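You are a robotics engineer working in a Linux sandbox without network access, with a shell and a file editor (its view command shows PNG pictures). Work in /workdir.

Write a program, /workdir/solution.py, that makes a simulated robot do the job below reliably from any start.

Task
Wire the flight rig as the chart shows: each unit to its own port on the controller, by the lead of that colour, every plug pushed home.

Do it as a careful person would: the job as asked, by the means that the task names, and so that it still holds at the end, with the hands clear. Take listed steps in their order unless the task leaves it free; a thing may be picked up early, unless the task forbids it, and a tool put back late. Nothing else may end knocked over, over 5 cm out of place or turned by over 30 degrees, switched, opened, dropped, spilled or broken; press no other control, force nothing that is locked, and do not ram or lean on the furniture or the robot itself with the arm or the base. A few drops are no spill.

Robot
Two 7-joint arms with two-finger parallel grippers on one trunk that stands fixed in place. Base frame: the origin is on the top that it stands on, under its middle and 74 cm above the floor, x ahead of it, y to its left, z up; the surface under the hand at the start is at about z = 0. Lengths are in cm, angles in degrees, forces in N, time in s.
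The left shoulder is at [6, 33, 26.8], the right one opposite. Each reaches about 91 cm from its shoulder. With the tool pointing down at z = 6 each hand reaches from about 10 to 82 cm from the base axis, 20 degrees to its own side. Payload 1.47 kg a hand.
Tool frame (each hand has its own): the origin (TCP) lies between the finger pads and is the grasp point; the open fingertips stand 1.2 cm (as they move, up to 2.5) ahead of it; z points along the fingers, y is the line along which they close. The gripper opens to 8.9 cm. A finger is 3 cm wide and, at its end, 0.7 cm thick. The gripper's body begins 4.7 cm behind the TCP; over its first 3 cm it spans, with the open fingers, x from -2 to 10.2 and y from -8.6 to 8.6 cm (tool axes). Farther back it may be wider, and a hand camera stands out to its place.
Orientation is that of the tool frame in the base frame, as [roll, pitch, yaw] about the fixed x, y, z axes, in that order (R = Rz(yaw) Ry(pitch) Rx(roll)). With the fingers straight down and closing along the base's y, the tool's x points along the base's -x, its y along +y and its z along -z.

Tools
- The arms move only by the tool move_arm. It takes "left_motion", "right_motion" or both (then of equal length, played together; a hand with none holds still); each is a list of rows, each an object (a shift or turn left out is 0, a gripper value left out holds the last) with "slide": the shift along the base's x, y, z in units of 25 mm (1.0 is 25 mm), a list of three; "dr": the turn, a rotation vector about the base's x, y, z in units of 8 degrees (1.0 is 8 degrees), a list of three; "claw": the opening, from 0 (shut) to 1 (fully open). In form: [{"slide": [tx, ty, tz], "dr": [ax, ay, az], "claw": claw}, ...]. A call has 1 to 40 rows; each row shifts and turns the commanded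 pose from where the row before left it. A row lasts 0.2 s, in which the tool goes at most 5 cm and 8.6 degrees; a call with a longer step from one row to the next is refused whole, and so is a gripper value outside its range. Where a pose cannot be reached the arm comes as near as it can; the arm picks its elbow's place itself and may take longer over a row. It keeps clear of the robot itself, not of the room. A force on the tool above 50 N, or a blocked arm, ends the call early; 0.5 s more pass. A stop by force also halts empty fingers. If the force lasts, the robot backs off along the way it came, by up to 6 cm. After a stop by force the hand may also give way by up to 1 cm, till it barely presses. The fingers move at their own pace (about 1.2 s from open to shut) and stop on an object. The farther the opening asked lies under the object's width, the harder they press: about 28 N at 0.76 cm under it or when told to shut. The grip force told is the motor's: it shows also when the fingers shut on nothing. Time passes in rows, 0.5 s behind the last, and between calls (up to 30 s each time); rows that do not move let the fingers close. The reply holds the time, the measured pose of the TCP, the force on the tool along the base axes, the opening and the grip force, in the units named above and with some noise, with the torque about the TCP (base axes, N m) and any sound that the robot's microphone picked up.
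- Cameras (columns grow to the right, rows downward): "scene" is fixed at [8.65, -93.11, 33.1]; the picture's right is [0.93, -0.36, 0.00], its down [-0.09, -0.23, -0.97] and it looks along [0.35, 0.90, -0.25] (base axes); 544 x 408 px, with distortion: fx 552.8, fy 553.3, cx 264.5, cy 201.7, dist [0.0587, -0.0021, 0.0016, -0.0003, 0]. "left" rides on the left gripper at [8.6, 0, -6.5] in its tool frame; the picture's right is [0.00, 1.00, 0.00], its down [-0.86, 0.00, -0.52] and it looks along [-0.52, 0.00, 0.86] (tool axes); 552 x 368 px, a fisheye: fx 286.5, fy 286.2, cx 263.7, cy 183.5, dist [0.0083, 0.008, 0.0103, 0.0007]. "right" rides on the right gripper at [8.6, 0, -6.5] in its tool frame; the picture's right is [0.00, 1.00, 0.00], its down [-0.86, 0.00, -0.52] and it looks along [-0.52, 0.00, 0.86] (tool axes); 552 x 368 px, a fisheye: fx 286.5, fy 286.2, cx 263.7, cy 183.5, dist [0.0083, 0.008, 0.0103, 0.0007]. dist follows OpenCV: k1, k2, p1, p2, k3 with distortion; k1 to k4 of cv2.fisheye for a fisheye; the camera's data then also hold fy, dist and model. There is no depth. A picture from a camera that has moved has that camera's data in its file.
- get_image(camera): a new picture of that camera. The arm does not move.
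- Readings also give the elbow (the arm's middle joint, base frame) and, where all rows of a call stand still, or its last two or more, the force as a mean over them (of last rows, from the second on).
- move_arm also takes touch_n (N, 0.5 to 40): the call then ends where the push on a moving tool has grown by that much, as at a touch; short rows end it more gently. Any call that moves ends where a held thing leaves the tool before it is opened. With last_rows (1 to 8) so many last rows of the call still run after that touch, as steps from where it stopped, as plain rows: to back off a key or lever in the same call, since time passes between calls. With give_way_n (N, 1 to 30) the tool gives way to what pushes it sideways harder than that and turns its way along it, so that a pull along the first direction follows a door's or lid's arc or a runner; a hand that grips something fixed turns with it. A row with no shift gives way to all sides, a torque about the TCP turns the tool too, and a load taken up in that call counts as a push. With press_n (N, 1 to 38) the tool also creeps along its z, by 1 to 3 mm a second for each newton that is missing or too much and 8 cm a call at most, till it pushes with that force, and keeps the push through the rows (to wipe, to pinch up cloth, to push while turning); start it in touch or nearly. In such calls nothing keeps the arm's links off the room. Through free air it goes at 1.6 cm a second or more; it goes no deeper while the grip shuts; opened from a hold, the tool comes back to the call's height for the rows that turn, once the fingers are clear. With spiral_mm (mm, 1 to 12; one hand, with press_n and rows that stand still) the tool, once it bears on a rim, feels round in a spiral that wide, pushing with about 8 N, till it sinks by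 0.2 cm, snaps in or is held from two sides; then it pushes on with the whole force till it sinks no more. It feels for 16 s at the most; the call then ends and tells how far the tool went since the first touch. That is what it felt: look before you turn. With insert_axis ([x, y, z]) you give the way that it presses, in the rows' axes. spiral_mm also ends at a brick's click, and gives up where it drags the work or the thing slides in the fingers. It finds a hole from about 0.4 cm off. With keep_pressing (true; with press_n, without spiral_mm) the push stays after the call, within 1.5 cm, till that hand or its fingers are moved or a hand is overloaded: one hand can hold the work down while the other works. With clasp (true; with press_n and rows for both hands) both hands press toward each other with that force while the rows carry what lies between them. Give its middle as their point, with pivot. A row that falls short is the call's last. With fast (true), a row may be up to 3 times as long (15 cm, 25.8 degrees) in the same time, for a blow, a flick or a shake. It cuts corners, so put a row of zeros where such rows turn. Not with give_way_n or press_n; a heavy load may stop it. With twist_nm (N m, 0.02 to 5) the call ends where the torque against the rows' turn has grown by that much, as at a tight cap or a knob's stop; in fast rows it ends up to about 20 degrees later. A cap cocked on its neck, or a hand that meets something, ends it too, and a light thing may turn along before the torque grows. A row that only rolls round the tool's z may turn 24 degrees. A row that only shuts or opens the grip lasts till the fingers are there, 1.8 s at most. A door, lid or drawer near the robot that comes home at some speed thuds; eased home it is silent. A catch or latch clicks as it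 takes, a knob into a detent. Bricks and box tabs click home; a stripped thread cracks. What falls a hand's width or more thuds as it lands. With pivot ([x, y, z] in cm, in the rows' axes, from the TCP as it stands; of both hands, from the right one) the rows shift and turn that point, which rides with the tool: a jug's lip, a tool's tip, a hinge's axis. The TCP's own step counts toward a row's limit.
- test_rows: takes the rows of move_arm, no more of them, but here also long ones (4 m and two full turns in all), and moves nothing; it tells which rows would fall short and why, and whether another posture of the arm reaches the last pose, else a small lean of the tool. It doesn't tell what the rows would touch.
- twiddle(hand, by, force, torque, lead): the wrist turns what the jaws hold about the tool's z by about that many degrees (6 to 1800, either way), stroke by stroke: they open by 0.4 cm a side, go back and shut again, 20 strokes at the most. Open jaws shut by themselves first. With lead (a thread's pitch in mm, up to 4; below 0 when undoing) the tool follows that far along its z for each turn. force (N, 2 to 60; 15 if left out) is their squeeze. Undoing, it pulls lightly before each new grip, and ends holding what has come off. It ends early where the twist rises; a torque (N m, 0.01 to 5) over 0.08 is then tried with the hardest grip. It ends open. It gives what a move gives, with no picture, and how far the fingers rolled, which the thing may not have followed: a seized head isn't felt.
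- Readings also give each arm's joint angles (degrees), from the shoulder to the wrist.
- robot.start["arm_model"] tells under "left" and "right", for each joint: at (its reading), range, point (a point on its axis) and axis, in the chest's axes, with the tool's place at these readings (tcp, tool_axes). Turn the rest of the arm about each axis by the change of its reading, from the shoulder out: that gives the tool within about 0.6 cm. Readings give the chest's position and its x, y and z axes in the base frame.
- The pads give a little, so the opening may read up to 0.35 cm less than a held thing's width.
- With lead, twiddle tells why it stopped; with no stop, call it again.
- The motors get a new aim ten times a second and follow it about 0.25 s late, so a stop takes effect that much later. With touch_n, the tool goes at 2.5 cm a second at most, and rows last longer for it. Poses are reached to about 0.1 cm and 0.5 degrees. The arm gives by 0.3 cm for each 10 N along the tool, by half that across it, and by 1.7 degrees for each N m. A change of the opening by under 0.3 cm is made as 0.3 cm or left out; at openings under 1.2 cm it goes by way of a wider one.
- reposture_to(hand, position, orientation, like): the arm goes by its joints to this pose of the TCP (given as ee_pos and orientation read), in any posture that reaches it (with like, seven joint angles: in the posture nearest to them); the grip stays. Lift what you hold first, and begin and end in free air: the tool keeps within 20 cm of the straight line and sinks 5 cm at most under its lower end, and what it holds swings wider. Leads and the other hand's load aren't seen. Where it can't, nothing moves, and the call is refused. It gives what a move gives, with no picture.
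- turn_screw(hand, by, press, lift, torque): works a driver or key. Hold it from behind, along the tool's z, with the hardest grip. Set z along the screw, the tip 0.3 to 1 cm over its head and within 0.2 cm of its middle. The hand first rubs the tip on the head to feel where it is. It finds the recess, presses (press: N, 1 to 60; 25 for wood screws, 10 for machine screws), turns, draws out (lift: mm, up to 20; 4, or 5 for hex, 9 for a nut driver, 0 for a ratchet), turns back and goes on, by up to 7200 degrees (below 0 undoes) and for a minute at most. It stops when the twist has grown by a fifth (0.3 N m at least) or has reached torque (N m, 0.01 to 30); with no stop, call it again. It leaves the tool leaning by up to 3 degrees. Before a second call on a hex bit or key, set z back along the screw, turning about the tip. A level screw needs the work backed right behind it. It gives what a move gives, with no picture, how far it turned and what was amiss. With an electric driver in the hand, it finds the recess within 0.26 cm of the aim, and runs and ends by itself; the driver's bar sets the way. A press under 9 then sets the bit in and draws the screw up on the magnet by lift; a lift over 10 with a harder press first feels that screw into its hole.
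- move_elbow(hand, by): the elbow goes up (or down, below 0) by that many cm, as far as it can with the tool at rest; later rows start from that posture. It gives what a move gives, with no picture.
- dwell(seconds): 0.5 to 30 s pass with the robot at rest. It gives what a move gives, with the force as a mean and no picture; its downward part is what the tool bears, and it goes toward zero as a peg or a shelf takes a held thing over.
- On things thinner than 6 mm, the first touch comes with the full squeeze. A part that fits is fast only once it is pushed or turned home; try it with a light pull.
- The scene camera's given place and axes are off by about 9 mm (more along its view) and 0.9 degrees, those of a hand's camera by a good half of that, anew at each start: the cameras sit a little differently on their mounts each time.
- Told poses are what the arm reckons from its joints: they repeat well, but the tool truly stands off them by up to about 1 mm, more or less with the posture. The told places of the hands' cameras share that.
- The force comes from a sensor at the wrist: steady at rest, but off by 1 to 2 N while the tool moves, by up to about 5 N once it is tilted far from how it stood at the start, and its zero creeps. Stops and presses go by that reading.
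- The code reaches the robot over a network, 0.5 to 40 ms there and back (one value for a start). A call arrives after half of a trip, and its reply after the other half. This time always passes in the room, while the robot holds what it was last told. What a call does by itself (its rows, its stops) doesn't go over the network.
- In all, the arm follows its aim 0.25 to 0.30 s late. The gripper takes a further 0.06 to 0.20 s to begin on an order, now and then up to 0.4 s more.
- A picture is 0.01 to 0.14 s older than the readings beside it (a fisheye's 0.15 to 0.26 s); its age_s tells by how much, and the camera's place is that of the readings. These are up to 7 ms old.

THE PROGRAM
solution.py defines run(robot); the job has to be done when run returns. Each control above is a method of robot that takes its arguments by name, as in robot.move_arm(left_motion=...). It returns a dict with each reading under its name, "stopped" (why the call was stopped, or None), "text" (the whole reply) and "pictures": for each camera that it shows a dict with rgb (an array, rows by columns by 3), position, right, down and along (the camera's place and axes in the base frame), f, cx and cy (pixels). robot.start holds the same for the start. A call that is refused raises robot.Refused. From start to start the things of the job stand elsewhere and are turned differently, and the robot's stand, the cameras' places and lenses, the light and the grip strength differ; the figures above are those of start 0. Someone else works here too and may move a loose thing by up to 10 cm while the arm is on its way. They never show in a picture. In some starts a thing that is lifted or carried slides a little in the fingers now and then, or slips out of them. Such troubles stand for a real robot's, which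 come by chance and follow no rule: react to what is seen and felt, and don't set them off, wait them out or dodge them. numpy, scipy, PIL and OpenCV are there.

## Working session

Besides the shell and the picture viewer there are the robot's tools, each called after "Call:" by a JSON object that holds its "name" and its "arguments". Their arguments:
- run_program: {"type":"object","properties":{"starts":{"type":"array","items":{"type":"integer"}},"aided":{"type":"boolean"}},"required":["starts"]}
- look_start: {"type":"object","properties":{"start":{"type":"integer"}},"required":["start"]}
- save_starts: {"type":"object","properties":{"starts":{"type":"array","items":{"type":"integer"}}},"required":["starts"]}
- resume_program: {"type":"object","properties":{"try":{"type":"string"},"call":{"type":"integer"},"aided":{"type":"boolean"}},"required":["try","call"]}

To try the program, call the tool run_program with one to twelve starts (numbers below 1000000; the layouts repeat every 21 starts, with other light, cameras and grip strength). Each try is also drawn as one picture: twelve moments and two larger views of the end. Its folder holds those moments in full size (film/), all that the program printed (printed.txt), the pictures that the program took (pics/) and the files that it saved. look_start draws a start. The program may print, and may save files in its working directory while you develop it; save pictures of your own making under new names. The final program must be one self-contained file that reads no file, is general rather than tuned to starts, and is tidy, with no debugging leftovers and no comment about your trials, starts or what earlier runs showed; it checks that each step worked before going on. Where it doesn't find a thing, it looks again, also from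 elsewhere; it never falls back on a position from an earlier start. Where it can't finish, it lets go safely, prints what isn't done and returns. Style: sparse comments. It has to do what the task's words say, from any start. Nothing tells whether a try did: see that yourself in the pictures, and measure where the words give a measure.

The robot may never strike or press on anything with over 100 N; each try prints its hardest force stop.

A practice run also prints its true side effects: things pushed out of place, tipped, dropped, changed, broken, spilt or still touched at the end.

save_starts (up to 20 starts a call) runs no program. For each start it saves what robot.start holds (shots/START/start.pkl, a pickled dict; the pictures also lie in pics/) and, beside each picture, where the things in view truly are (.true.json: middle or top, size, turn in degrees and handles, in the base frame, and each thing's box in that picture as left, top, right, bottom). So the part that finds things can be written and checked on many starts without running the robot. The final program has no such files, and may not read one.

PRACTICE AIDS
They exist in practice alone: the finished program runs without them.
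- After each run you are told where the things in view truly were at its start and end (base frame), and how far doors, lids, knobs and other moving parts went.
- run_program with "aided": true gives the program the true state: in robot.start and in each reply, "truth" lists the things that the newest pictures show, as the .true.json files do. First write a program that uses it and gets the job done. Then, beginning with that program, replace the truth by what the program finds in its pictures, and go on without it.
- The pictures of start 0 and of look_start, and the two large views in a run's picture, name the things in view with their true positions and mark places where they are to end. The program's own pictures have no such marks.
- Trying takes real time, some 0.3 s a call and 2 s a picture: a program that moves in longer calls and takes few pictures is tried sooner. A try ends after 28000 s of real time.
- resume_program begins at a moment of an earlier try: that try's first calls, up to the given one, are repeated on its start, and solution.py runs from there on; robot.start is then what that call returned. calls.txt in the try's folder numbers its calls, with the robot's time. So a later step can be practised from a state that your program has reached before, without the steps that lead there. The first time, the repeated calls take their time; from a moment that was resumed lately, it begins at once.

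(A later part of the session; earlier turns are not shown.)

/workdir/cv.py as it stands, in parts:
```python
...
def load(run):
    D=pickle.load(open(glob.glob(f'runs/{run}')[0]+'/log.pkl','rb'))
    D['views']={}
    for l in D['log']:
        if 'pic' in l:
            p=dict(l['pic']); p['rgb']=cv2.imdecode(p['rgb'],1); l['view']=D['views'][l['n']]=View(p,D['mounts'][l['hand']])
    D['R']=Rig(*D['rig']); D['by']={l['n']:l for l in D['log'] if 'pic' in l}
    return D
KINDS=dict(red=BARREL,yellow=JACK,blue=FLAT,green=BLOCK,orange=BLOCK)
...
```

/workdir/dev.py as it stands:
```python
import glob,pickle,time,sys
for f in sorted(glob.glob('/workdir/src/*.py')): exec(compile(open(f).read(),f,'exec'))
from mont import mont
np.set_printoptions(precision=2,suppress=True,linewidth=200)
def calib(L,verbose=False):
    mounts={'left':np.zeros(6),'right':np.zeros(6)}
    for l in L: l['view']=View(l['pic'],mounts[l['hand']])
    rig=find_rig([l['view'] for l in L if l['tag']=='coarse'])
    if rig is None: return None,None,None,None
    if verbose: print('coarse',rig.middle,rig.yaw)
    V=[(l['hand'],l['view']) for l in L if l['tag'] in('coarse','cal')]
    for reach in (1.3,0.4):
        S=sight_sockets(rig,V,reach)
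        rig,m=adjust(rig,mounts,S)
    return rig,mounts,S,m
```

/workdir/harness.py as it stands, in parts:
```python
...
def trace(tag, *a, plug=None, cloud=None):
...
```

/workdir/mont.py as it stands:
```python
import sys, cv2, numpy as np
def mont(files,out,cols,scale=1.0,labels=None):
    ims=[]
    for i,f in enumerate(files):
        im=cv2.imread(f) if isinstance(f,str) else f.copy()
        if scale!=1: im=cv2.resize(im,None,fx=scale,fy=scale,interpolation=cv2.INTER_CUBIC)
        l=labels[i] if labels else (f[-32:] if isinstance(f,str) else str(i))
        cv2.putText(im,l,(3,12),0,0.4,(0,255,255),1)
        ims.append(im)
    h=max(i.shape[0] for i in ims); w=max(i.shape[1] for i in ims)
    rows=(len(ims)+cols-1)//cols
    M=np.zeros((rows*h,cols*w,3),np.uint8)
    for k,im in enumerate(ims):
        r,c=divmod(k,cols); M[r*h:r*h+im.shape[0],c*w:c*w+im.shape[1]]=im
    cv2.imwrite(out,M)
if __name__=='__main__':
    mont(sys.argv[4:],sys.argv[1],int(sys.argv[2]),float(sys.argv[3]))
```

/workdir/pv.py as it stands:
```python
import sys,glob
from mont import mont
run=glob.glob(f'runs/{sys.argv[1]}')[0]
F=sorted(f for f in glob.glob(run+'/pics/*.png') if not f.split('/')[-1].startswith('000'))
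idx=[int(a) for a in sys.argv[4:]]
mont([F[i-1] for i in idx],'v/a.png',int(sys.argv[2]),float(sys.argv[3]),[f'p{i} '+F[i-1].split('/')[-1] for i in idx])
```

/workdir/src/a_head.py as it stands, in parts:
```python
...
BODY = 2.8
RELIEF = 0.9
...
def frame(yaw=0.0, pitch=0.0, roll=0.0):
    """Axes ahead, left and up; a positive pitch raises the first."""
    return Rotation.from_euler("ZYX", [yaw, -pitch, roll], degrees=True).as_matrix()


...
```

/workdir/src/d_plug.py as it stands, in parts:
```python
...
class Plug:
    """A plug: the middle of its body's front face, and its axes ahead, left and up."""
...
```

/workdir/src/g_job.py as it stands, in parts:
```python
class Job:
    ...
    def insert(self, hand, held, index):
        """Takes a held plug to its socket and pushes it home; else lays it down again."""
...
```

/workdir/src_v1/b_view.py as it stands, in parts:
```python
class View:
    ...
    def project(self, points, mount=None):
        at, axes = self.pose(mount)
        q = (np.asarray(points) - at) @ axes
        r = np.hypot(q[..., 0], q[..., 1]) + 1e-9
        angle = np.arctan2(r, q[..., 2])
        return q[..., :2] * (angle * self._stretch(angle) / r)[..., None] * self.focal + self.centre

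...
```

Call:
{"name": "run_program", "arguments": {"starts": [1,3,5,8,11,9], "aided": true}}

```text
start 1: the program ran to its end; ended at 1201 s after 823 calls; force stops 0; side effects: none; picture: runs/013_start1/film.png
truly, at the start (base frame, cm): red rig lead middle [28.2, 40.1, 0.2]; red plug middle [40.9, 37.4, 0.7], turned -127.0 degrees; red plug middle [34.2, 28.6, 0.7], turned -127.0 degrees; yellow rig lead middle [18.5, 10.5, 0.2]; yellow plug middle [29.9, 17.4, 0.7], turned -82.0 degrees; yellow plug middle [30.8, 6.6, 0.7], turned -83.0 degrees; blue rig lead middle [38.2, 4.5, 0.5]; blue plug middle [39.3, -6.7, 0.6], turned -102.0 degrees; blue plug middle [41.6, 4.0, 0.6], turned -102.0 degrees; green rig lead middle [18.7, -1.8, 0.2]; green plug middle [28.3, -11.3, 0.7], turned -118.0 degrees; green plug middle [31.0, -1.3, 0.7], turned -115.0 degrees; orange rig lead middle [28.0, -25.3, 0.2]; orange plug middle [40.1, -30.4, 0.7], turned -88.0 degrees; orange plug middle [39.7, -19.4, 0.7], turned -88.0 degrees; wiring chart middle [66.2, -5.9, 13.3], turned -93.0 degrees
truly, at the end (base frame, cm): red rig lead middle [31.4, 17.7, 2.3]; red plug middle [42.6, 26.5, 4.5], turned -90.0 degrees; red plug middle [42.4, 8.9, 4.6], turned -93.0 degrees; yellow rig lead middle [31.2, 10.9, 2.1]; yellow plug middle [42.9, 16.5, 4.5], turned -90.0 degrees; yellow plug middle [42.8, 5.0, 4.5], turned -90.0 degrees; blue rig lead middle [38.9, 7.2, 3.0]; blue plug middle [42.0, 0.2, 1.6], turned -124.0 degrees; blue plug middle [42.3, 1.5, 4.4], turned -98.0 degrees; green rig lead middle [31.7, -12.2, 2.2]; green plug middle [42.8, -22.0, 4.5], turned -90.0 degrees; green plug middle [42.8, -2.6, 4.5], turned -90.0 degrees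; orange rig lead middle [32.4, -18.5, 2.1]; orange plug middle [42.8, -30.5, 4.5], turned -90.0 degrees; orange plug middle [42.8, -6.4, 4.5], turned -90.0 degrees; wiring chart middle [66.2, -5.9, 13.3], turned -93.0 degrees
Not wired: airspeed
setback the fingers missed the blue lead | setback the blue plug isn't where it was | setback no room to take hold of the blue lead | setback no room to take hold of the blue lead | setback no room to take hold of the blue lead | setback no room to take hold of the blue lead | setback no room to take hold of the blue lead | setback no room to take hold of the blue lead | setback no room to take hold of the blue lead | setback no room to take hold of the blue lead | setback no room to take hold o
tugs 3, slides 1, home 9, setbacks 44, calls 823, pics 211, cpu 79, wall 1830

start 3: the program ran to its end; ended at 846 s after 542 calls; force stops 0; side effects: none; picture: runs/013_start3/film.png
truly, at the start (base frame, cm): red rig lead middle [29.7, 35.2, 0.2]; red plug middle [41.7, 39.9, 0.7], turned -94.0 degrees; red plug middle [41.0, 28.9, 0.7], turned -94.0 degrees; yellow rig lead middle [23.1, 15.5, 0.2]; yellow plug middle [34.2, 21.5, 0.7], turned -84.0 degrees; yellow plug middle [35.7, 11.7, 0.7], turned -88.0 degrees; blue rig lead middle [25.9, 12.9, 0.3]; blue plug middle [36.3, 5.4, 0.6], turned -100.0 degrees; blue plug middle [38.5, 16.1, 0.6], turned -100.0 degrees; green rig lead middle [20.5, -6.3, 0.2]; green plug middle [31.9, -12.7, 0.7], turned -95.0 degrees; green plug middle [32.8, -1.8, 0.7], turned -95.0 degrees; orange rig lead middle [25.5, -39.3, 0.2]; orange plug middle [38.5, -41.4, 0.7], turned -74.0 degrees; orange plug middle [35.5, -30.8, 0.7], turned -74.0 degrees; wiring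 chart middle [64.3, -1.0, 13.3], turned -89.0 degrees
truly, at the end (base frame, cm): red rig lead middle [31.5, 17.4, 2.2]; red plug middle [42.6, 26.5, 4.5], turned -90.0 degrees; red plug middle [42.6, 8.8, 4.5], turned -90.0 degrees; yellow rig lead middle [31.2, 10.9, 2.1]; yellow plug middle [42.9, 16.5, 4.5], turned -90.0 degrees; yellow plug middle [42.9, 5.0, 4.5], turned -90.0 degrees; blue rig lead middle [31.3, -6.3, 2.2]; blue plug middle [42.6, -13.5, 4.5], turned -90.0 degrees; blue plug middle [42.6, 1.2, 4.5], turned -90.0 degrees; green rig lead middle [31.7, -12.3, 2.1]; green plug middle [42.8, -22.0, 4.5], turned -90.0 degrees; green plug middle [42.8, -2.6, 4.5], turned -90.0 degrees; orange rig lead middle [32.3, -18.3, 2.5]; orange plug middle [42.7, -30.5, 4.5], turned -90.0 degrees; orange plug middle [42.8, -6.4, 4.5], turned -90.0 degrees
All ten plugs are home.

tugs 0, slides 0, home 10, setbacks 0, calls 542, pics 102, cpu 32, wall 1291

start 5: the program ran to its end; ended at 928 s after 608 calls; force stops 1, the hardest at 50 N; side effects: none; picture: runs/013_start5/film.png
truly, at the start (base frame, cm): red rig lead middle [30.6, 44.6, 0.2]; red plug middle [43.3, 47.2, 0.7], turned -104.0 degrees; red plug middle [40.7, 36.5, 0.7], turned -104.0 degrees; yellow rig lead middle [26.8, 15.6, 0.3]; yellow plug middle [39.7, 18.5, 0.7], turned -102.0 degrees; yellow plug middle [37.3, 7.7, 0.7], turned -102.0 degrees; blue rig lead middle [22.1, 12.0, 0.2]; blue plug middle [30.6, 2.3, 0.6], turned -114.0 degrees; blue plug middle [35.0, 12.3, 0.6], turned -113.0 degrees; green rig lead middle [25.7, -13.4, 0.4]; green plug middle [38.0, -15.0, 0.7], turned -68.0 degrees; green plug middle [35.9, -4.4, 0.7], turned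 -68.0 degrees; orange rig lead middle [25.8, -23.8, 0.2]; orange plug middle [35.4, -32.8, 0.7], turned -109.0 degrees; orange plug middle [38.8, -22.3, 0.7], turned -109.0 degrees; wiring chart middle [65.3, -1.9, 13.3], turned -89.0 degrees
truly, at the end (base frame, cm): red rig lead middle [31.5, 27.6, 2.2]; red plug middle [42.6, 36.5, 4.5], turned -90.0 degrees; red plug middle [42.6, 18.8, 4.5], turned -90.0 degrees; yellow rig lead middle [31.2, 20.9, 2.1]; yellow plug middle [42.9, 26.5, 4.5], turned -90.0 degrees; yellow plug middle [42.9, 15.0, 4.5], turned -90.0 degrees; blue rig lead middle [31.3, 4.0, 2.2]; blue plug middle [42.6, -3.5, 4.5], turned -90.0 degrees; blue plug middle [42.6, 11.2, 4.5], turned -90.0 degrees; green rig lead middle [31.7, -2.4, 2.3]; green plug middle [42.8, -12.0, 4.5], turned -90.0 degrees; green plug middle [42.8, 7.4, 4.5], turned -90.0 degrees; orange rig lead middle [32.4, -8.4, 2.1]; orange plug middle [42.8, -20.5, 4.5], turned -90.0 degrees; orange plug middle [42.8, 3.6, 4.5], turned -90.0 degrees
All ten plugs are home.
setback the orange plug isn't where it was
tugs 1, slides 2, home 10, setbacks 2, calls 608, pics 115, cpu 35, wall 1437

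start 8: the program ran to its end; ended at 2063 s after 1283 calls; force stops 0; side effects: none; picture: runs/013_start8/film.png
truly, at the start (base frame, cm): red rig lead middle [28.7, 19.0, 0.3]; red plug middle [39.2, 26.4, 0.7], turned -80.0 degrees; red plug middle [41.2, 15.6, 0.7], turned -80.0 degrees; yellow rig lead middle [17.5, 15.4, 0.2]; yellow plug middle [30.5, 17.3, 0.7], turned -106.0 degrees; yellow plug middle [27.4, 6.8, 0.7], turned -106.0 degrees; blue rig lead middle [28.1, 0.0, 0.2]; blue plug middle [39.9, -4.6, 0.6], turned -88.0 degrees; blue plug middle [39.6, 6.3, 0.6], turned -88.0 degrees; green rig lead middle [20.0, -18.1, 0.2]; green plug middle [32.1, -23.1, 0.7], turned -88.0 degrees; green plug middle [31.7, -12.2, 0.7], turned -88.0 degrees; orange rig lead middle [27.2, -28.3, 0.2]; orange plug middle [37.4, -35.1, 0.7], turned -106.0 degrees; orange plug middle [40.4, -24.5, 0.7], turned -106.0 degrees; wiring chart middle [66.2, 4.1, 13.3], turned -94.0 degrees
truly, at the end (base frame, cm): red rig lead middle [31.5, 17.5, 2.2]; red plug middle [42.6, 26.5, 4.5], turned -90.0 degrees; red plug middle [42.6, 8.8, 4.5], turned -90.0 degrees; yellow rig lead middle [31.2, 11.2, 2.2]; yellow plug middle [42.9, 16.5, 4.5], turned -90.0 degrees; yellow plug middle [42.9, 5.0, 4.5], turned -90.0 degrees; blue rig lead middle [27.9, 4.7, 1.8]; blue plug middle [19.0, 4.0, 0.8], turned -73.0 degrees; blue plug middle [42.6, 1.2, 4.5], turned -90.0 degrees; green rig lead middle [31.8, -11.7, 2.2]; green plug middle [42.8, -22.0, 4.5], turned -91.0 degrees; green plug middle [42.8, -2.6, 4.5], turned -90.0 degrees; orange rig lead middle [33.1, -17.4, 1.6]; orange plug middle [42.8, -30.5, 4.5], turned -90.0 degrees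; orange plug middle [41.6, -1.3, 0.7], turned -48.0 degrees
Not wired: airspeed
setback the right hand didn't get there: stopped in row 11 (right hand | setback the right hand didn't get there: stopped in row 16 (right hand | setback the blue plug isn't in airspeed | setback the orange plug isn't in elevator | setback the fingers didn't close on the blue plug alone | setback the fingers didn't close on the blue plug alone | setback the fingers didn't close on the blue plug alone | setback the blue plug was pushed away | setback the fingers didn't close on the blue plug alon
tugs 7, slides 12, home 9, setbacks 21, calls 1283, pics 262, cpu 73, wall 2472

start 11: the program ran to its end; ended at 1051 s after 681 calls; force stops 0; side effects: none; picture: runs/013_start11/film.png
truly, at the start (base frame, cm): red rig lead middle [33.9, 37.1, 0.2]; red plug middle [46.8, 36.4, 0.7], turned -118.0 degrees; red plug middle [41.6, 26.7, 0.7], turned -118.0 degrees; yellow rig lead middle [19.9, 20.0, 0.2]; yellow plug middle [33.0, 19.4, 0.7], turned -117.0 degrees; yellow plug middle [27.9, 9.6, 0.7], turned -117.0 degrees; blue rig lead middle [27.6, -12.1, 0.2]; blue plug middle [40.5, -10.9, 0.6], turned -59.0 degrees; blue plug middle [34.9, -1.5, 0.6], turned -59.0 degrees; green rig lead middle [18.2, -14.4, 0.3]; green plug middle [31.4, -14.8, 0.7], turned -69.0 degrees; green plug middle [27.0, -4.8, 0.7], turned -67.0 degrees; orange rig lead middle [22.5, -33.3, 0.2]; orange plug middle [32.2, -42.3, 0.7], turned -108.0 degrees; orange plug middle [35.5, -31.8, 0.7], turned -108.0 degrees; wiring chart middle [65.3, 1.7, 13.3], turned -86.0 degrees
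truly, at the end (base frame, cm): red rig lead middle [31.5, 17.4, 2.2]; red plug middle [42.6, 26.5, 4.5], turned -90.0 degrees; red plug middle [42.6, 8.8, 4.5], turned -90.0 degrees; yellow rig lead middle [31.2, 11.0, 2.1]; yellow plug middle [42.9, 16.5, 4.5], turned -90.0 degrees; yellow plug middle [42.8, 5.0, 4.5], turned -90.0 degrees; blue rig lead middle [31.4, -7.3, 2.2]; blue plug middle [42.6, -13.5, 4.5], turned -90.0 degrees; blue plug middle [42.6, 1.2, 4.5], turned -90.0 degrees; green rig lead middle [31.7, -12.1, 2.1]; green plug middle [42.8, -22.0, 4.5], turned -90.0 degrees; green plug middle [42.8, -2.6, 4.5], turned -90.0 degrees; orange rig lead middle [32.3, -18.4, 2.4]; orange plug middle [42.8, -30.5, 4.5], turned -90.0 degrees; orange plug middle [42.8, -6.4, 4.5], turned -90.0 degrees
All ten plugs are home.
setback the blue plug didn't go into AIR
tugs 3, slides 3, home 10, setbacks 4, calls 681, pics 130, cpu 40, wall 1558

start 9: the program ran to its end; ended at 975 s after 642 calls; force stops 0; side effects: none; picture: runs/013_start9/film.png
truly, at the start (base frame, cm): red rig lead middle [25.3, 29.9, 0.2]; red plug middle [36.2, 36.9, 0.7], turned -82.0 degrees; red plug middle [37.7, 26.0, 0.7], turned -82.0 degrees; yellow rig lead middle [17.3, 9.2, 0.3]; yellow plug middle [30.4, 10.1, 0.7], turned -111.0 degrees; yellow plug middle [26.5, -0.1, 0.7], turned -112.0 degrees; blue rig lead middle [22.1, -5.0, 0.3]; blue plug middle [35.1, -5.2, 0.6], turned -67.0 degrees; blue plug middle [30.5, 4.8, 0.6], turned -65.0 degrees; green rig lead middle [19.6, -16.0, 0.3]; green plug middle [31.6, -21.8, 0.7], turned -91.0 degrees; green plug middle [31.4, -10.9, 0.7], turned -95.0 degrees; orange rig lead middle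 [28.4, -34.1, 0.2]; orange plug middle [36.7, -44.3, 0.7], turned -116.0 degrees; orange plug middle [41.5, -34.4, 0.7], turned -116.0 degrees; wiring chart middle [66.7, -12.3, 13.3], turned -91.0 degrees
truly, at the end (base frame, cm): red rig lead middle [31.5, 17.5, 2.3]; red plug middle [42.6, 26.5, 4.5], turned -90.0 degrees; red plug middle [42.6, 8.8, 4.5], turned -90.0 degrees; yellow rig lead middle [31.3, 11.6, 2.1]; yellow plug middle [42.8, 16.5, 4.5], turned -90.0 degrees; yellow plug middle [42.9, 5.0, 4.5], turned -90.0 degrees; blue rig lead middle [31.4, -7.0, 2.2]; blue plug middle [42.6, -13.5, 4.5], turned -90.0 degrees; blue plug middle [42.6, 1.2, 4.5], turned -90.0 degrees; green rig lead middle [32.0, -14.0, 2.3]; green plug middle [42.8, -22.0, 4.5], turned -90.0 degrees; green plug middle [42.8, -2.6, 4.5], turned -90.0 degrees; orange rig lead middle [32.4, -17.2, 2.6]; orange plug middle [42.7, -30.5, 4.5], turned -90.0 degrees; orange plug middle [42.8, -6.4, 4.5], turned -90.0 degrees; wiring chart middle [66.7, -12.3, 13.3], turned -91.0 degrees
All ten plugs are home.

tugs 2, slides 3, home 10, setbacks 2, calls 642, pics 117, cpu 38, wall 1498
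```

```bash
cd /workdir; cat > tv.sh <<'E'
#!/bin/bash
# tv.sh run pattern-from lines
grep -v "\] push\|\] hover\|\] held\|\] cloud" runs/$1/trace.txt | sed 's/|| err.*tilt/tilt/; s/Grip//g; s/  */ /g' | cut -c1-${2:-150}
E
chmod +x tv.sh; ./tv.sh 013_start8 | sed -n 1,95p
```

```text
[c55 p18] rig [43.92 1.14 4.52] 0.06 [ 25.3 15.29 7.59 3.79 -0.01 -3.8 -7.59 -14.68 -23.18 -31.67] 0.28 105
[c58 p19] chart ['red', 'yellow', 'blue', 'green', 'orange']
[c77 p26] survey blue [39.52 6.32 0.59] 1.89 0.77 0.45 0.90 tilt 90
[c77 p26] plan AIR ([39.03 6.31 2.66] 2 2.7) ([39.03 6.31 2.66] 2 2.7) 0.00
[c85 p27] grip 1.67 28.10 [-0.02 -0.01 0.02]
[c110 p29] seat AIR 0.03 0.94 tilt 90
[c124 p34] survey blue [39.98 -4.65 0.53] 2.69 0.04 2.66 0.90 tilt 90
[c124 p34] plan airspeed ([39.47 -4.67 2.66] 3 2.7) ([39.47 -4.67 2.66] 3 2.7) 0.00
[c132 p35] grip 1.72 28.10 [-0. -0.02 0.04]
[c151 p36] STOP stopped in row 4 (right hand): the force on the tool changed by as much as was asked; the commanded pose now lies on the row's line, a
[c153 p36] STOP stopped in row 4 (right hand): the force on the tool changed by as much as was asked; the commanded pose now lies on the row's line, a
[c157 p37] seat airspeed 0.06 0.93 tilt 90
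[c166 p41] survey red [41.19 15.57 0.69] 10.65 1.15 -0.00 0.91 tilt 90
[c166 p41] plan POWER ([39.93 15.33 2.66] 11 2.3) ([39.93 15.33 2.66] 11 2.3) 0.00
[c173 p42] grip 1.28 28.30 [0.06 0.04 0.05]
[c198 p44] seat POWER -0.01 0.94 tilt 90
[c212 p49] survey green [ 31.49 -12.2 0.62] 1.94 0.91 -3.83 0.83 tilt 90
[c212 p49] plan AIL ([ 24.19 -12.44 2.97] 2 2.6) ([ 30.19 -12.24 2.97] 2 2.6) 6.12
[c226 p51] slid [ 2.98 -0.14 0. ] -0.61 0.87 tilt 90
[c228 p52] slid [ 2.63 -0.29 0. ] -2.90 0.85 tilt 90
[c230 p53] slid [ 2.63 -0.67 0. ] -5.22 0.83 tilt 90
[c231 p53] STOP stopped in row 11 (right hand): the force on the tool changed by as much as was asked; the commanded pose now lies on the row's line, 
[c231 p53] setback the right hand didn't get there: stopped in row 11 (right hand): the force on the tool changed by as much as was asked; the command
[c234 p53] NOTE ['heard: pop']
[c247 p58] survey orange [ 40.27 -24.47 0.64] -15.48 1.10 -0.95 0.90 tilt 90
[c247 p58] plan ELEV ([ 39.4 -24.23 2.66] -15 2.6) ([ 39.4 -24.23 2.66] -15 2.6) 0.00
[c255 p59] grip 1.61 28.20 [ 0.03 0.03 -0.01]
[c281 p61] seat ELEV 0.04 0.92 tilt 90
[c294 p66] survey green [ 31.98 -23.18 0.61] -1.61 2.35 3.08 0.83 tilt 90
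[c294 p66] plan aileron ([ 31.47 -23.17 2.66] -2 2.6) ([ 31.47 -23.17 2.66] -2 2.6) 0.00
[c303 p67] grip 1.61 28.10 [0.02 0.03 0. ]
[c326 p69] seat aileron 0.06 0.91 tilt 91
[c339 p74] survey orange [ 37.46 -34.46 0.56] -51.84 -0.44 3.00 0.91 tilt 90
[c339 p74] plan elevator ([ 37.31 -34.31 2.66] -52 2.6) ([ 37.31 -34.31 2.66] -52 2.6) 0.00
[c347 p75] grip 1.61 27.60 [ 0. -0.07 -0.01]
[c369 p76] STOP stopped in row 3 (right hand): the force on the tool changed by as much as was asked; the commanded pose now lies on the row's line, a
[c373 p77] seat elevator 0.03 0.93 tilt 90
[c385 p81] survey yellow [30.22 17.37 0.69] -16.41 0.62 0.00 0.90 tilt 90
[c385 p81] plan receiver ([29.75 17.51 2.66] -16 2.3) ([29.75 17.51 2.66] -16 2.3) 0.00
[c393 p82] grip 1.28 27.90 [-0.03 0.02 -0.06]
[c421 p84] seat receiver 0.07 0.93 tilt 90
[c434 p89] survey yellow [27.35 6.29 0.7 ] -23.85 1.07 0.00 0.90 tilt 90
[c434 p89] plan RADIO ([26.9 6.5 2.66] -24 2.3) ([26.9 6.5 2.66] -24 2.3) 0.00
[c442 p90] grip 1.28 28.20 [-0.03 0.02 -0.01]
[c471 p92] seat RADIO 0.03 0.93 tilt 90
[c482 p96] survey red [38.5 25.85 0.7 ] 32.72 0.90 0.00 0.91 tilt 90
[c482 p96] plan battery ([38.09 25.59 2.66] 33 2.3) ([38.09 25.59 2.66] 33 2.3) 0.00
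[c490 p97] grip 1.28 28.10 [-0.01 -0.04 0.01]
[c515 p99] seat battery 0.02 0.93 tilt 90
[c524 p103] survey green [ 41.27 -14.28 0.64] -16.49 1.18 -1.33 0.84 tilt 90
[c524 p103] plan AIL None None
[c524 p103] tug ([ 28.87 -11.38 2.61] -4 1.3) ([ 28.87 -11.38 2.61] -4 1.3) [-6.14 -3.36 -0. ]
[c531 p104] tug width 0.33
[c549 p109] survey green [ 35.54 -14.02 0.63] 1.74 2.01 1.25 0.83 tilt 90
[c549 p109] plan AIL ([ 34.64 -14.04 3.99] 2 0.0) ([ 34.64 -14.04 2.66] 2 2.6) 0.00
[c560 p111] slid [0. 0.01 0. ] -0.10 0.89 tilt 90
[c561 p111] grip 1.61 27.50 [ 0.03 0. -0.01]
[c562 p111] STOP stopped in row 16 (right hand): the held thing left the tool; the commanded pose is now the measured one
[c562 p111] setback the right hand didn't get there: stopped in row 16 (right hand): the held thing left the tool; the commanded pose is now the measu
[c577 p116] survey green [ 36.85 -13.55 0.64] 4.88 1.62 5.91 0.85 tilt 90
[c577 p116] plan AIL None None
[c577 p116] tug ([ 33.08 -14.34 3.55] 2 0.0) ([ 33.06 -13.84 2.61] 2 1.3) [-10.96 -0.94 -0. ]
[c588 p117] tug width 0.33
[c590 p117] STOP stopped in row 15 (right hand): the force on the tool changed by as much as was asked; the commanded pose now lies on the row's line,
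[c594 p117] NOTE ['heard: pop']
[c606 p122] survey green [ 31.29 -13.61 0.6 ] 12.25 0.99 7.03 0.85 tilt 90
[c606 p122] plan AIL ([ 30.79 -13.73 3.99] 12 0.0) ([ 30.79 -13.73 2.66] 12 2.6) 0.00
[c617 p124] slid [-0.04 -0.01 0. ] -0.01 0.91 tilt 90
[c618 p124] grip 1.61 28.20 [0.03 0. 0.04]
[c640 p125] STOP stopped in row 7 (right hand): the force on the tool changed by as much as was asked; the commanded pose now lies on the row's line, 
[c643 p126] seat AIL 0.12 0.90 tilt 90
[c646 p127] seat battery 0.01 0.91 tilt 90
[c646 p127] seat receiver 0.06 0.92 tilt 90
[c648 p128] seat POWER -0.03 0.93 tilt 91
[c648 p128] seat RADIO 0.01 0.92 tilt 90
[c648 p128] seat AIR 0.03 0.91 tilt 90
[c651 p129] seat AIL 0.13 0.86 tilt 90
[c651 p129] seat ELEV -0.13 0.92 tilt 89
[c651 p129] seat airspeed 0.05 0.00 tilt 90
[c653 p130] seat airspeed 0.13 0.00 tilt 90
[c655 p131] seat airspeed 0.08 0.00 tilt 90
[c655 p131] setback the blue plug isn't in airspeed
[c658 p132] seat aileron 0.07 0.89 tilt 90
[c658 p132] seat elevator 0.02 0.00 tilt 90
[c660 p133] seat elevator 0.15 0.03 tilt 90
[c662 p134] seat elevator 0.18 0.00 tilt 90
[c662 p134] setback the orange plug isn't in elevator
[c676 p139] survey blue [ 36.87 -11.28 0.65] -34.29 -2.41 -2.03 0.73 tilt 90
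[c676 p139] plan airspeed ([ 36.72 -11.16 2.66] -35 2.7) ([ 36.72 -11.16 2.66] -35 2.7) 0.00
[c684 p140] grip 1.08 27.80 [0.02 0.01 0.02]
[c684 p140] setback the fingers didn't close on the blue plug alone
[c700 p145] survey blue [ 36.89 -11.18 0.72] -31.98 -3.23 -3.56 0.73 tilt 90
[c700 p145] plan airspeed None None
[c700 p145] tug ([ 36.51 -10.9 2.66] -32 2.4) ([ 36.51 -10.9 2.66] -32 2.4) [-5.32 -2.78 -0. ]
[c708 p146] tug width 1.12
```

```bash
cd /workdir && python3 pv.py 013_start8 3 0.7 49 51 53 103 109 111 116 122 139
```

```text
(no output)
```

View /workdir/v/a.png

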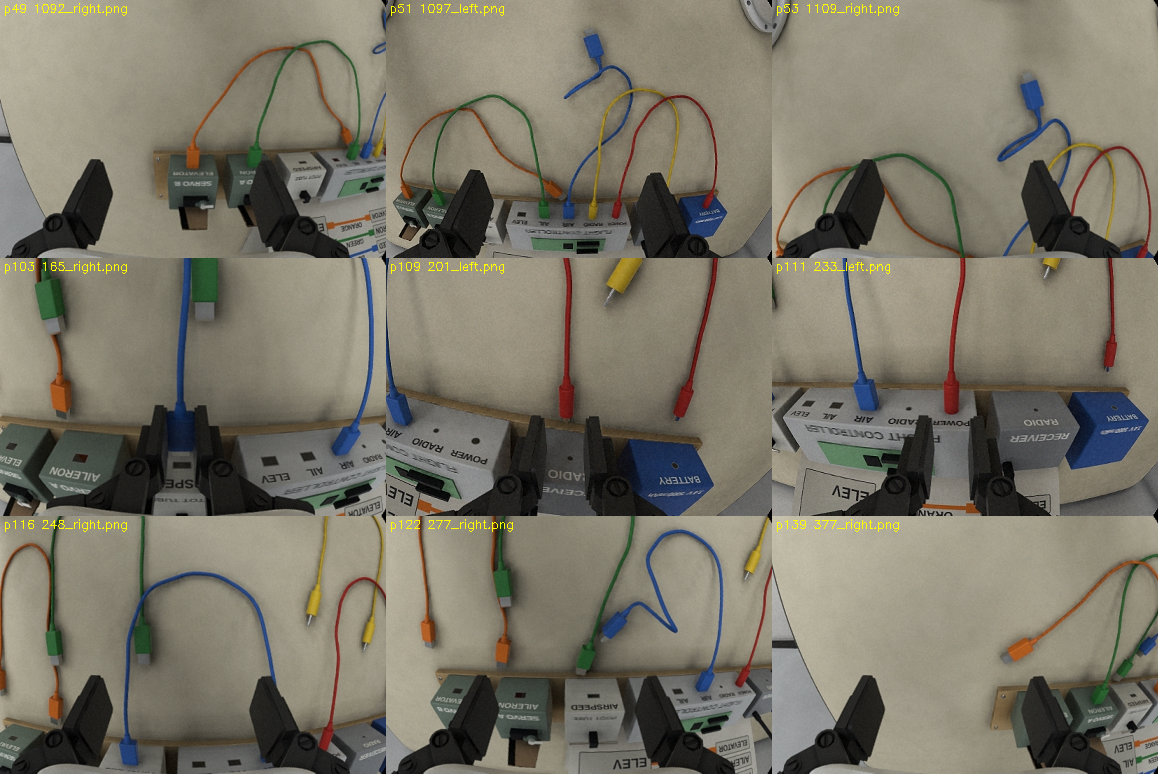

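```bash
cd /workdir && cat > pv.py <<'E'
import sys,glob,pickle,cv2
from mont import mont
D=pickle.load(open(glob.glob(f'runs/{sys.argv[1]}')[0]+'/log.pkl','rb')); by={l['n']:l for l in D['log'] if 'pic' in l}
idx=[int(a) for a in sys.argv[4:]]
mont([cv2.imdecode(by[i]['pic']['rgb'],1)[:,:,::-1].copy() for i in idx],'v/a.png',int(sys.argv[2]),float(sys.argv[3]),[f"p{i} c{by[i]['call']} {by[i]['hand']}" for i in idx])
E
python3 pv.py 013_start8 3 0.7 49 51 53 58 103 109 111 116 122
```

```text
(no output)
```

View /workdir/v/a.png

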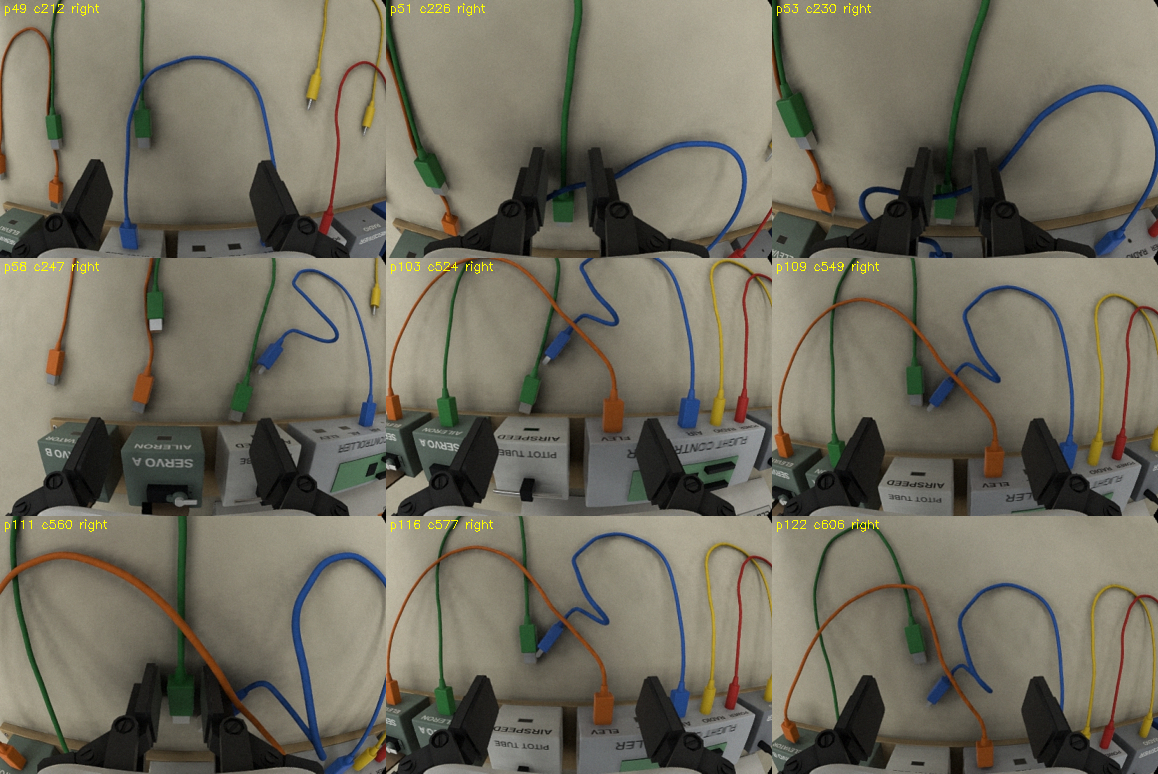

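```bash
cd /workdir && ./tv.sh 013_start1 130 | grep -n -i "blue\|AIR\|tug\|slid\|pop\|STOP\|setb" | sed -n 2,24p; ./tv.sh 013_start5 200 | grep -B3 -A3 "50 N"; ./tv.sh 013_start11 140 | grep -B6 -A1 "didn't go"
```

```text
3:[c72 p26] survey blue [41.59 3.91 0.6 ] -12.21 0.30 -0.03 0.88 tilt 90
4:[c72 p26] plan AIR ([38.38 4.61 2.66] -12 2.7) ([40.33 4.19 2.66] -12 2.7) 4.30
5:[c82 p28] slid [ 0.23 -0.07 0. ] -0.67 0.89 tilt 90
7:[c113 p30] seat AIR -0.12 0.87 tilt 92
11:[c163 p37] STOP stopped in row 3 (right hand): the force on the tool changed by as much as was asked; the commanded pose now lies 
13:[c177 p43] survey blue [41.56 -8.7 0.64] -23.52 0.20 1.23 0.89 tilt 90
14:[c177 p43] plan airspeed None None
15:[c177 p43] tug ([34.73 -5.13 2.61] -36 1.3) ([37.14 -6.9 2.61] -36 1.3) [-7.34 3.19 -0. ]
16:[c187 p44] tug width 0.00
17:[c187 p44] setback the fingers missed the blue lead
25:[c278 p59] STOP stopped in row 7 (left hand): the force on the tool changed by as much as was asked; the commanded pose now lies o
30:[c334 p66] STOP stopped in row 8 (left hand): the force on the tool changed by as much as was asked; the commanded pose now lies o
35:[c370 p70] STOP stopped in row 3 (left hand): the force on the tool changed by as much as was asked; the commanded pose now lies o
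38:[c386 p75] tug ([38.31 33.89 2.61] 45 1.3) ([38.31 33.89 2.61] 45 1.3) [-4.46 -4.02 -0. ]
39:[c395 p76] tug width 0.32
47:[c490 p90] STOP stopped in row 7 (right hand): the force on the tool changed by as much as was asked; the commanded pose now lies 
49:[c503 p96] survey blue [ 43.17 -11.11 -2.86] -13.13 -59.99 -6.52 0.00 tilt 51
50:[c503 p96] setback the blue plug isn't where it was
54:[c549 p103] STOP stopped in row 5 (right hand): the force on the tool changed by as much as was asked; the commanded pose now lies
55:[c551 p103] STOP stopped in row 4 (right hand): the force on the tool changed by as much as was asked; the commanded pose now lies
61:[c605 p115] survey blue [42.21 0.61 1.61] -11.81 2.73 1.94 0.63 tilt 51
62:[c605 p115] plan airspeed None None
63:[c605 p115] setback no room to take hold of the blue lead
[c261 p52] STOP stopped in row 4 (right hand): the force on the tool changed by as much as was asked; the commanded pose now lies on the row's line, as far along as the tool got
[c263 p52] STOP stopped in row 3 (right hand): the force on the tool changed by as much as was asked; the commanded pose now lies on the row's line, as far along as the tool got
[c265 p52] STOP stopped in row 3 (right hand): the force on the tool changed by as much as was asked; the commanded pose now lies on the row's line, as far along as the tool got
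[c266 p52] STOP stopped in row 3 (right hand): the force on the tool passed its limit at 50 N (the readings are from after the stop); the commanded pose is now the measured one
[c267 p53] seat aileron 0.14 0.92 tilt 90
[c279 p58] survey red [43.12 46.54 0.66] 39.96 0.57 0.00 0.89 tilt 90
[c279 p58] plan battery None None
[c487 p100] slid [-0. 0. 0.] 0.01 0.94 tilt 90
[c488 p100] grip 1.71 27.70 [0.02 0.01 0. ]
[c504 p101] STOP stopped in row 12 (right hand): it sank and bears again, or is held from two sides; the commanded pose is now the measured 
[c504 p101] spiral stopped in row 12 (right hand): it sank and bears again, or is held from two sides; the commanded pose is now the measure
[c518 p101] STOP stopped in row 15 (right hand): the force on the tool changed by as much as was asked; the commanded pose now lies on the r
[c519 p101] STOP stopped in row 3 (right hand): the force on the tool changed by as much as was asked; the commanded pose now lies on the ro
[c519 p101] setback the blue plug didn't go into AIR
[c535 p106] survey orange [ 35.47 -31.79 0.56] -18.24 1.66 -1.41 0.91 tilt 90
```

```bash
cd /workdir && awk '/c24[0-9] |c25[0-9] |c26[0-9] /' runs/013_start5/trace.txt | cut -c1-120; echo; awk '/^.c49[0-9] |^.c50[0-9] |^.c51[0-9] /' runs/013_start11/trace.txt | cut -c1-120;  python3 - <<'E'
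import sys,glob,pickle,cv2
sys.path.insert(0,'/workdir')
from mont import mont
ims=[];lab=[]
for run,ns in (('013_start1',(30,43,44,115)),('013_start5',(52,53)),('013_start11',(98,101,102))):
    D=pickle.load(open(f'/workdir/runs/{run}/log.pkl','rb')); by={l['n']:l for l in D['log'] if 'pic' in l}
    for i in ns: ims.append(cv2.imdecode(by[i]['pic']['rgb'],1)[:,:,::-1].copy()); lab.append(f'{run} p{i}')
mont(ims,'/workdir/v/a.png',3,0.7,lab)
E
```

```text
[c243 p52] push 1.71 [0. 0. 0.] [0. 0. 0.] False
[c244 p52] push 1.49 [-0.1  0.1  0. ] [0.22 0.03 0.02] False
[c245 p52] push 1.26 [-0.3  0.3  0.1] [0.46 0.04 0.01] False
[c246 p52] push 1.06 [-0.2  0.2  0.1] [0.65 0.01 0.05] False
[c247 p52] push 0.92 [-3.2 -0.6  1.4] [0.8  0.02 0.05] False
[c248 p52] push 0.88 [-4.5  -0.11  1.5 ] [0.84 0.03 0.07] False
[c249 p52] push 0.83 [-5.3   0.59  0.  ] [0.89 0.03 0.07] False
[c250 p52] push 0.59 [-3.3 -0.1 -0.7] [1.13 0.04 0.07] False
[c251 p52] push 0.55 [-5.   -0.11  1.8 ] [1.17 0.04 0.06] False
[c252 p52] push 0.54 [-6.1   0.59  0.6 ] [1.18 0.03 0.06] False
[c253 p52] push 0.49 [-8.1   0.29  0.4 ] [1.22 0.05 0.04] False
[c254 p52] push 0.44 [-8.9  -0.81  1.1 ] [1.27 0.03 0.05] False
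[c255 p52] push 0.40 [-11.3   -0.92  -0.1 ] [1.33 0.07 0.08] False
[c256 p52] push 0.34 [-12.7   -0.82   1.9 ] [1.37 0.06 0.06] False
[c257 p52] push 0.33 [-14.6   -0.32   0.9 ] [1.39 0.06 0.07] False
[c258 p52] push 0.32 [-14.7   -0.02   0.8 ] [1.4  0.04 0.06] False
[c259 p52] push -0.08 [-10.5    0.08  -1.1 ] [1.79 0.02 0.06] True
[c261 p52] STOP stopped in row 4 (right hand): the force on the tool changed by as much as was asked; the commanded pose
[c263 p52] STOP stopped in row 3 (right hand): the force on the tool changed by as much as was asked; the commanded pose
[c265 p52] STOP stopped in row 3 (right hand): the force on the tool changed by as much as was asked; the commanded pose
[c266 p52] STOP stopped in row 3 (right hand): the force on the tool passed its limit at 50 N (the readings are from aft
[c267 p53] seat aileron 0.14 0.92 || err [ 0.08 -0.05 -0.  ] yaw -0 tilt 90

[c492 p101] held [-0.07 -0.01 -0.  ] 0.93 || err [ 0.06 -0.01  0.22] yaw 0 tilt 103
[c493 p101] push 1.23 [0. 0. 0.] [0. 0. 0.] False
[c494 p101] push 1.05 [0.1 0.1 0.2] [0.18 0.07 0.01] False
[c495 p101] push 0.88 [-0.5  0.6 -0.6] [ 0.38  0.04 -0.03] False
[c496 p101] push 0.72 [-3.1  0.4 -2. ] [ 0.53 -0.01 -0.19] False
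[c497 p101] push 0.65 [-4.8 -0.2 -1.4] [ 0.6   0.07 -0.21] False
[c498 p101] push 0.64 [-6.4 -1.4 -0.7] [ 0.59  0.04 -0.22] False
[c499 p101] push 0.64 [-8.8  -1.71  0.1 ] [ 0.61  0.06 -0.2 ] False
[c500 p101] push 0.64 [-10.9   -1.41   0.7 ] [ 0.62  0.06 -0.19] False
[c501 p101] push 0.64 [-13.2   -1.51   0.7 ] [ 0.6   0.07 -0.21] False
[c502 p101] push 0.63 [-15.3   -1.81   1.6 ] [ 0.62  0.05 -0.2 ] False
[c504 p101] STOP stopped in row 12 (right hand): it sank and bears again, or is held from two sides; the commanded pose 
[c504 p101] spiral stopped in row 12 (right hand): it sank and bears again, or is held from two sides; the commanded pos
[c504 p101] push 0.72 [-2.2 -0.2  0.2] [0. 0. 0.] False
[c505 p101] push 0.64 [-5.1  0.1  1.3] [0.1  0.01 0.02] False
[c506 p101] push 0.63 [-7.3  -1.91  1.8 ] [ 0.11 -0.01  0.02] False
[c507 p101] push 0.62 [-8.5  -1.01  0.3 ] [0.13 0.   0.04] False
[c508 p101] push 0.63 [-11.7   -1.41   2.5 ] [0.12 0.   0.03] False
[c509 p101] push 0.62 [-13.    -0.91   1.4 ] [ 0.13 -0.01  0.04] False
[c510 p101] push 0.62 [-15.5   -1.41   1.8 ] [0.13 0.   0.04] False
[c511 p101] push 0.62 [-17.    -1.11   0.9 ] [0.14 0.   0.05] False
[c518 p101] STOP stopped in row 15 (right hand): the force on the tool changed by as much as was asked; the commanded po
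[c519 p101] STOP stopped in row 3 (right hand): the force on the tool changed by as much as was asked; the commanded pos
[c519 p101] setback the blue plug didn't go into AIR
```

View /workdir/v/a.png

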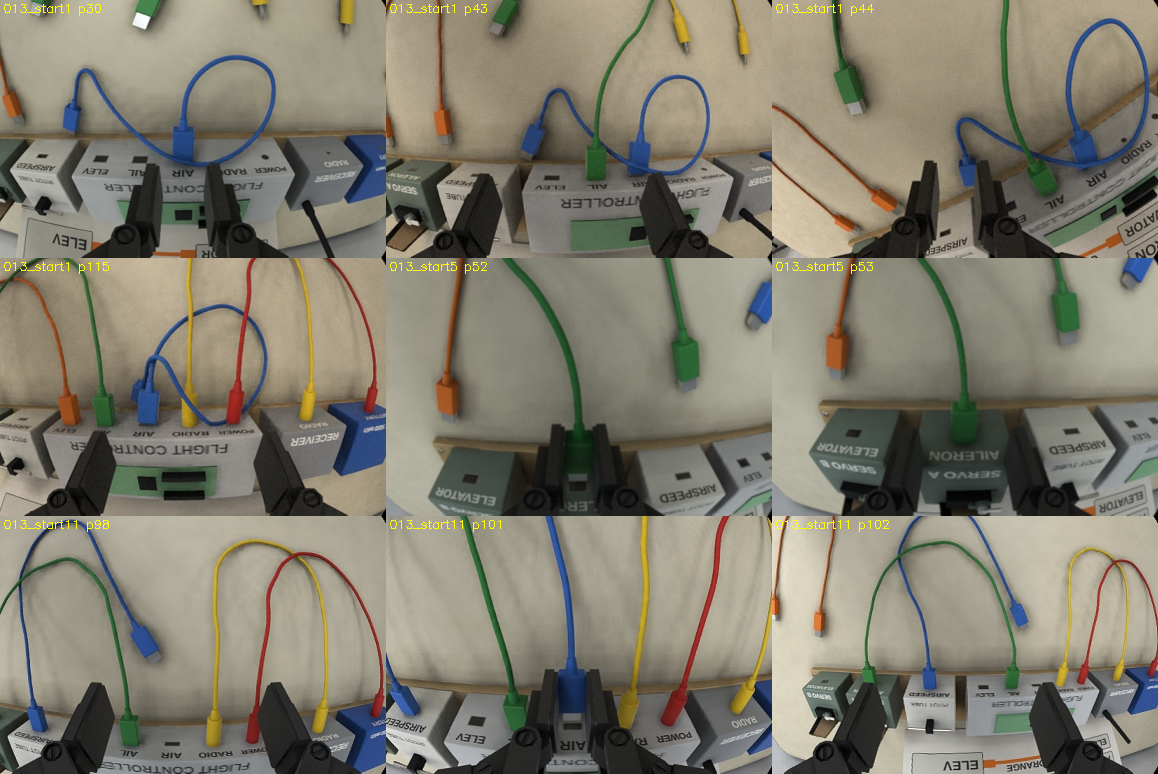

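```bash
cd /workdir && grep "plan aileron" runs/013_start5/trace.txt | cut -c1-100; grep -B1 "plan aileron" runs/013_start5/trace.txt | head -1 | cut -c1-100; cat > t12.py <<'E'
from cv import *
def tplugs(l):
    out={}
    for t in l['truth']:
        if t['name'].endswith('plug'):
            c=t['name'].split()[0]; k=KINDS[c]; A=frame(t['yaw']+90)
            out.setdefault(c,[]).append(Plug(c,k,np.array(t['centre'])-A[:,0]*(k.tip-(3.7+k.tip)/2),A))
    return out
def hang(first, second):
    start, end = (plug.at - (BODY + RELIEF) * plug.ahead for plug in (first, second))
    t = np.linspace(0, 1, 50)[:, None]
    for handle in np.arange(2.0, 30.0,0.5):
        course = ((1 - t) ** 3 * start + 3 * (1 - t) ** 2 * t * (start - handle * first.ahead)
                  + 3 * (1 - t) * t ** 2 * (end - handle * second.ahead) + t ** 3 * end)
        s=np.r_[0,np.cumsum(np.linalg.norm(np.diff(course[:,:2], axis=0), axis=1))]
        if s[-1] > 37: break
    sag=lambda s:np.cos(np.pi/2*np.minimum(s/14,1))**2
    course[:,2]=0.2+(start[2]-0.2)*sag(s)+(end[2]-0.2)*sag(s[-1]-s)
    return course
if __name__=='__main__':
  ims=[];lab=[]
  for a in sys.argv[1:]:
    run,ns=a.split(':'); D=load(run)
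    for n in map(int,ns.split(',')):
        l=D['by'][n]; v=l['view']; im=v.rgb[:,:,::-1].copy()
        for c,P in tplugs(l).items():
            if len(P)==2:
                for p in v.project(hang(*P)): cv2.circle(im,tuple(np.rint(p).astype(int).tolist()),1,(0,0,0),-1)
        ims.append(im); lab.append(f'{run} p{n}')
  mont(ims,'v/a.png',3,0.7,lab)
E
python3 t12.py 013_start3:46,62,78,95 013_start9:50,70,90,108 013_start11:96
```

```text
[c225 p50] plan aileron Grip([ 37.38 -15.22   2.66] 22 2.6) Grip([ 37.38 -15.22   2.66] 22 2.6) 0.00
[c225 p50] survey green [ 37.84 -15.04   0.69] 22.02 0.83 1.67 0.83 || err [ 0.02  0.03 -0.01] yaw 0
```

View /workdir/v/a.png

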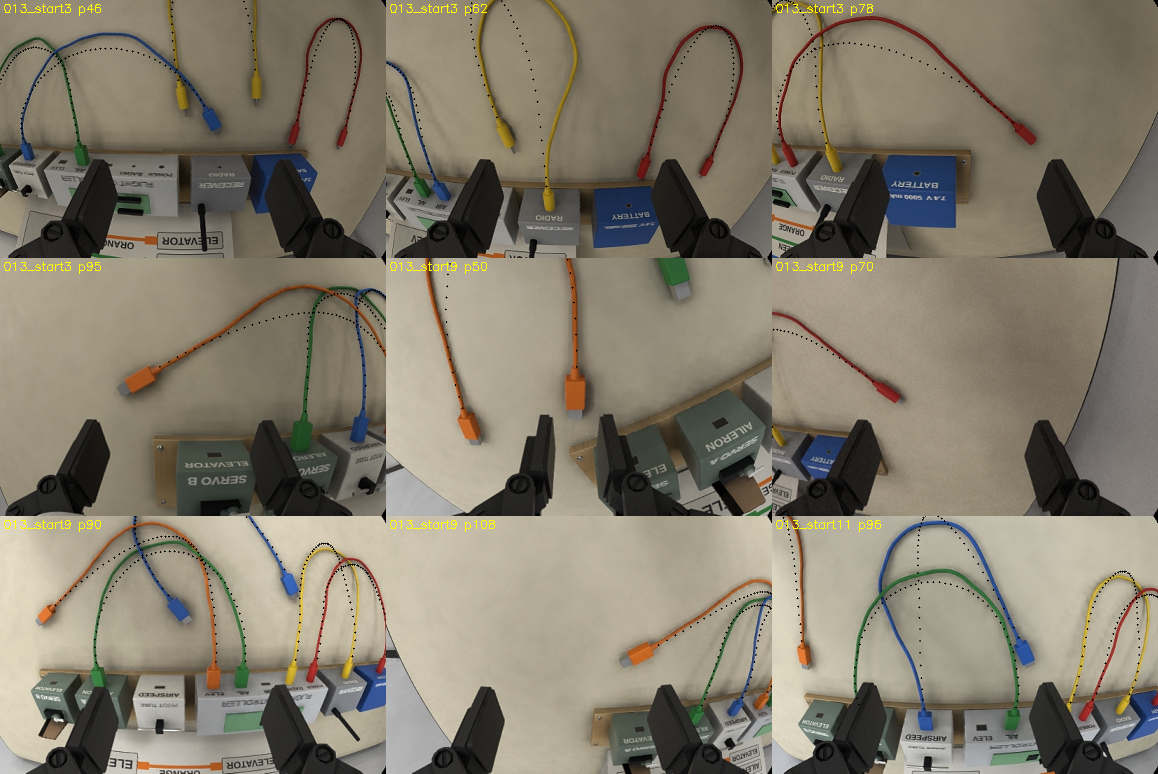

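```bash
cd /workdir && sed -n 257,268p runs/013_start5/calls.txt; cat > solution.py <<'E'
import numpy as np
def show(tag,r): print(tag, r["right_ee_pos"], r["right_orientation"], r["right_contact_force"], r["right_moment"], r["right_width"], (r["stopped"] or "")[:60])
def run(robot):
    show("start", robot.start)
    for i in range(14):
        r=robot.move_arm(right_motion=[{"slide":[0,0,0.1]},{"slide":[0,0,0]},{"slide":[0,0,0]}]); show("up",r)
        if abs(r["right_contact_force"][2])>15: break
    robot.get_image(camera="right"); robot.get_image(camera="scene")
    for i in range(3):
        r=robot.move_arm(right_motion=[{"slide":[-0.1,0,0]},{"slide":[0,0,0]},{"slide":[0,0,0]}]); show("back",r)
E
```

```text
257 388.6 s move_arm
258 389.8 s move_arm
259 390.9 s move_arm
260 392.9 s move_arm
261 394.2 s move_arm
262 396.1 s move_arm
263 397.3 s move_arm
264 399.6 s move_arm
265 400.8 s move_arm
266 401.9 s move_arm
267 401.9 s get_image
268 403.5 s move_arm
```

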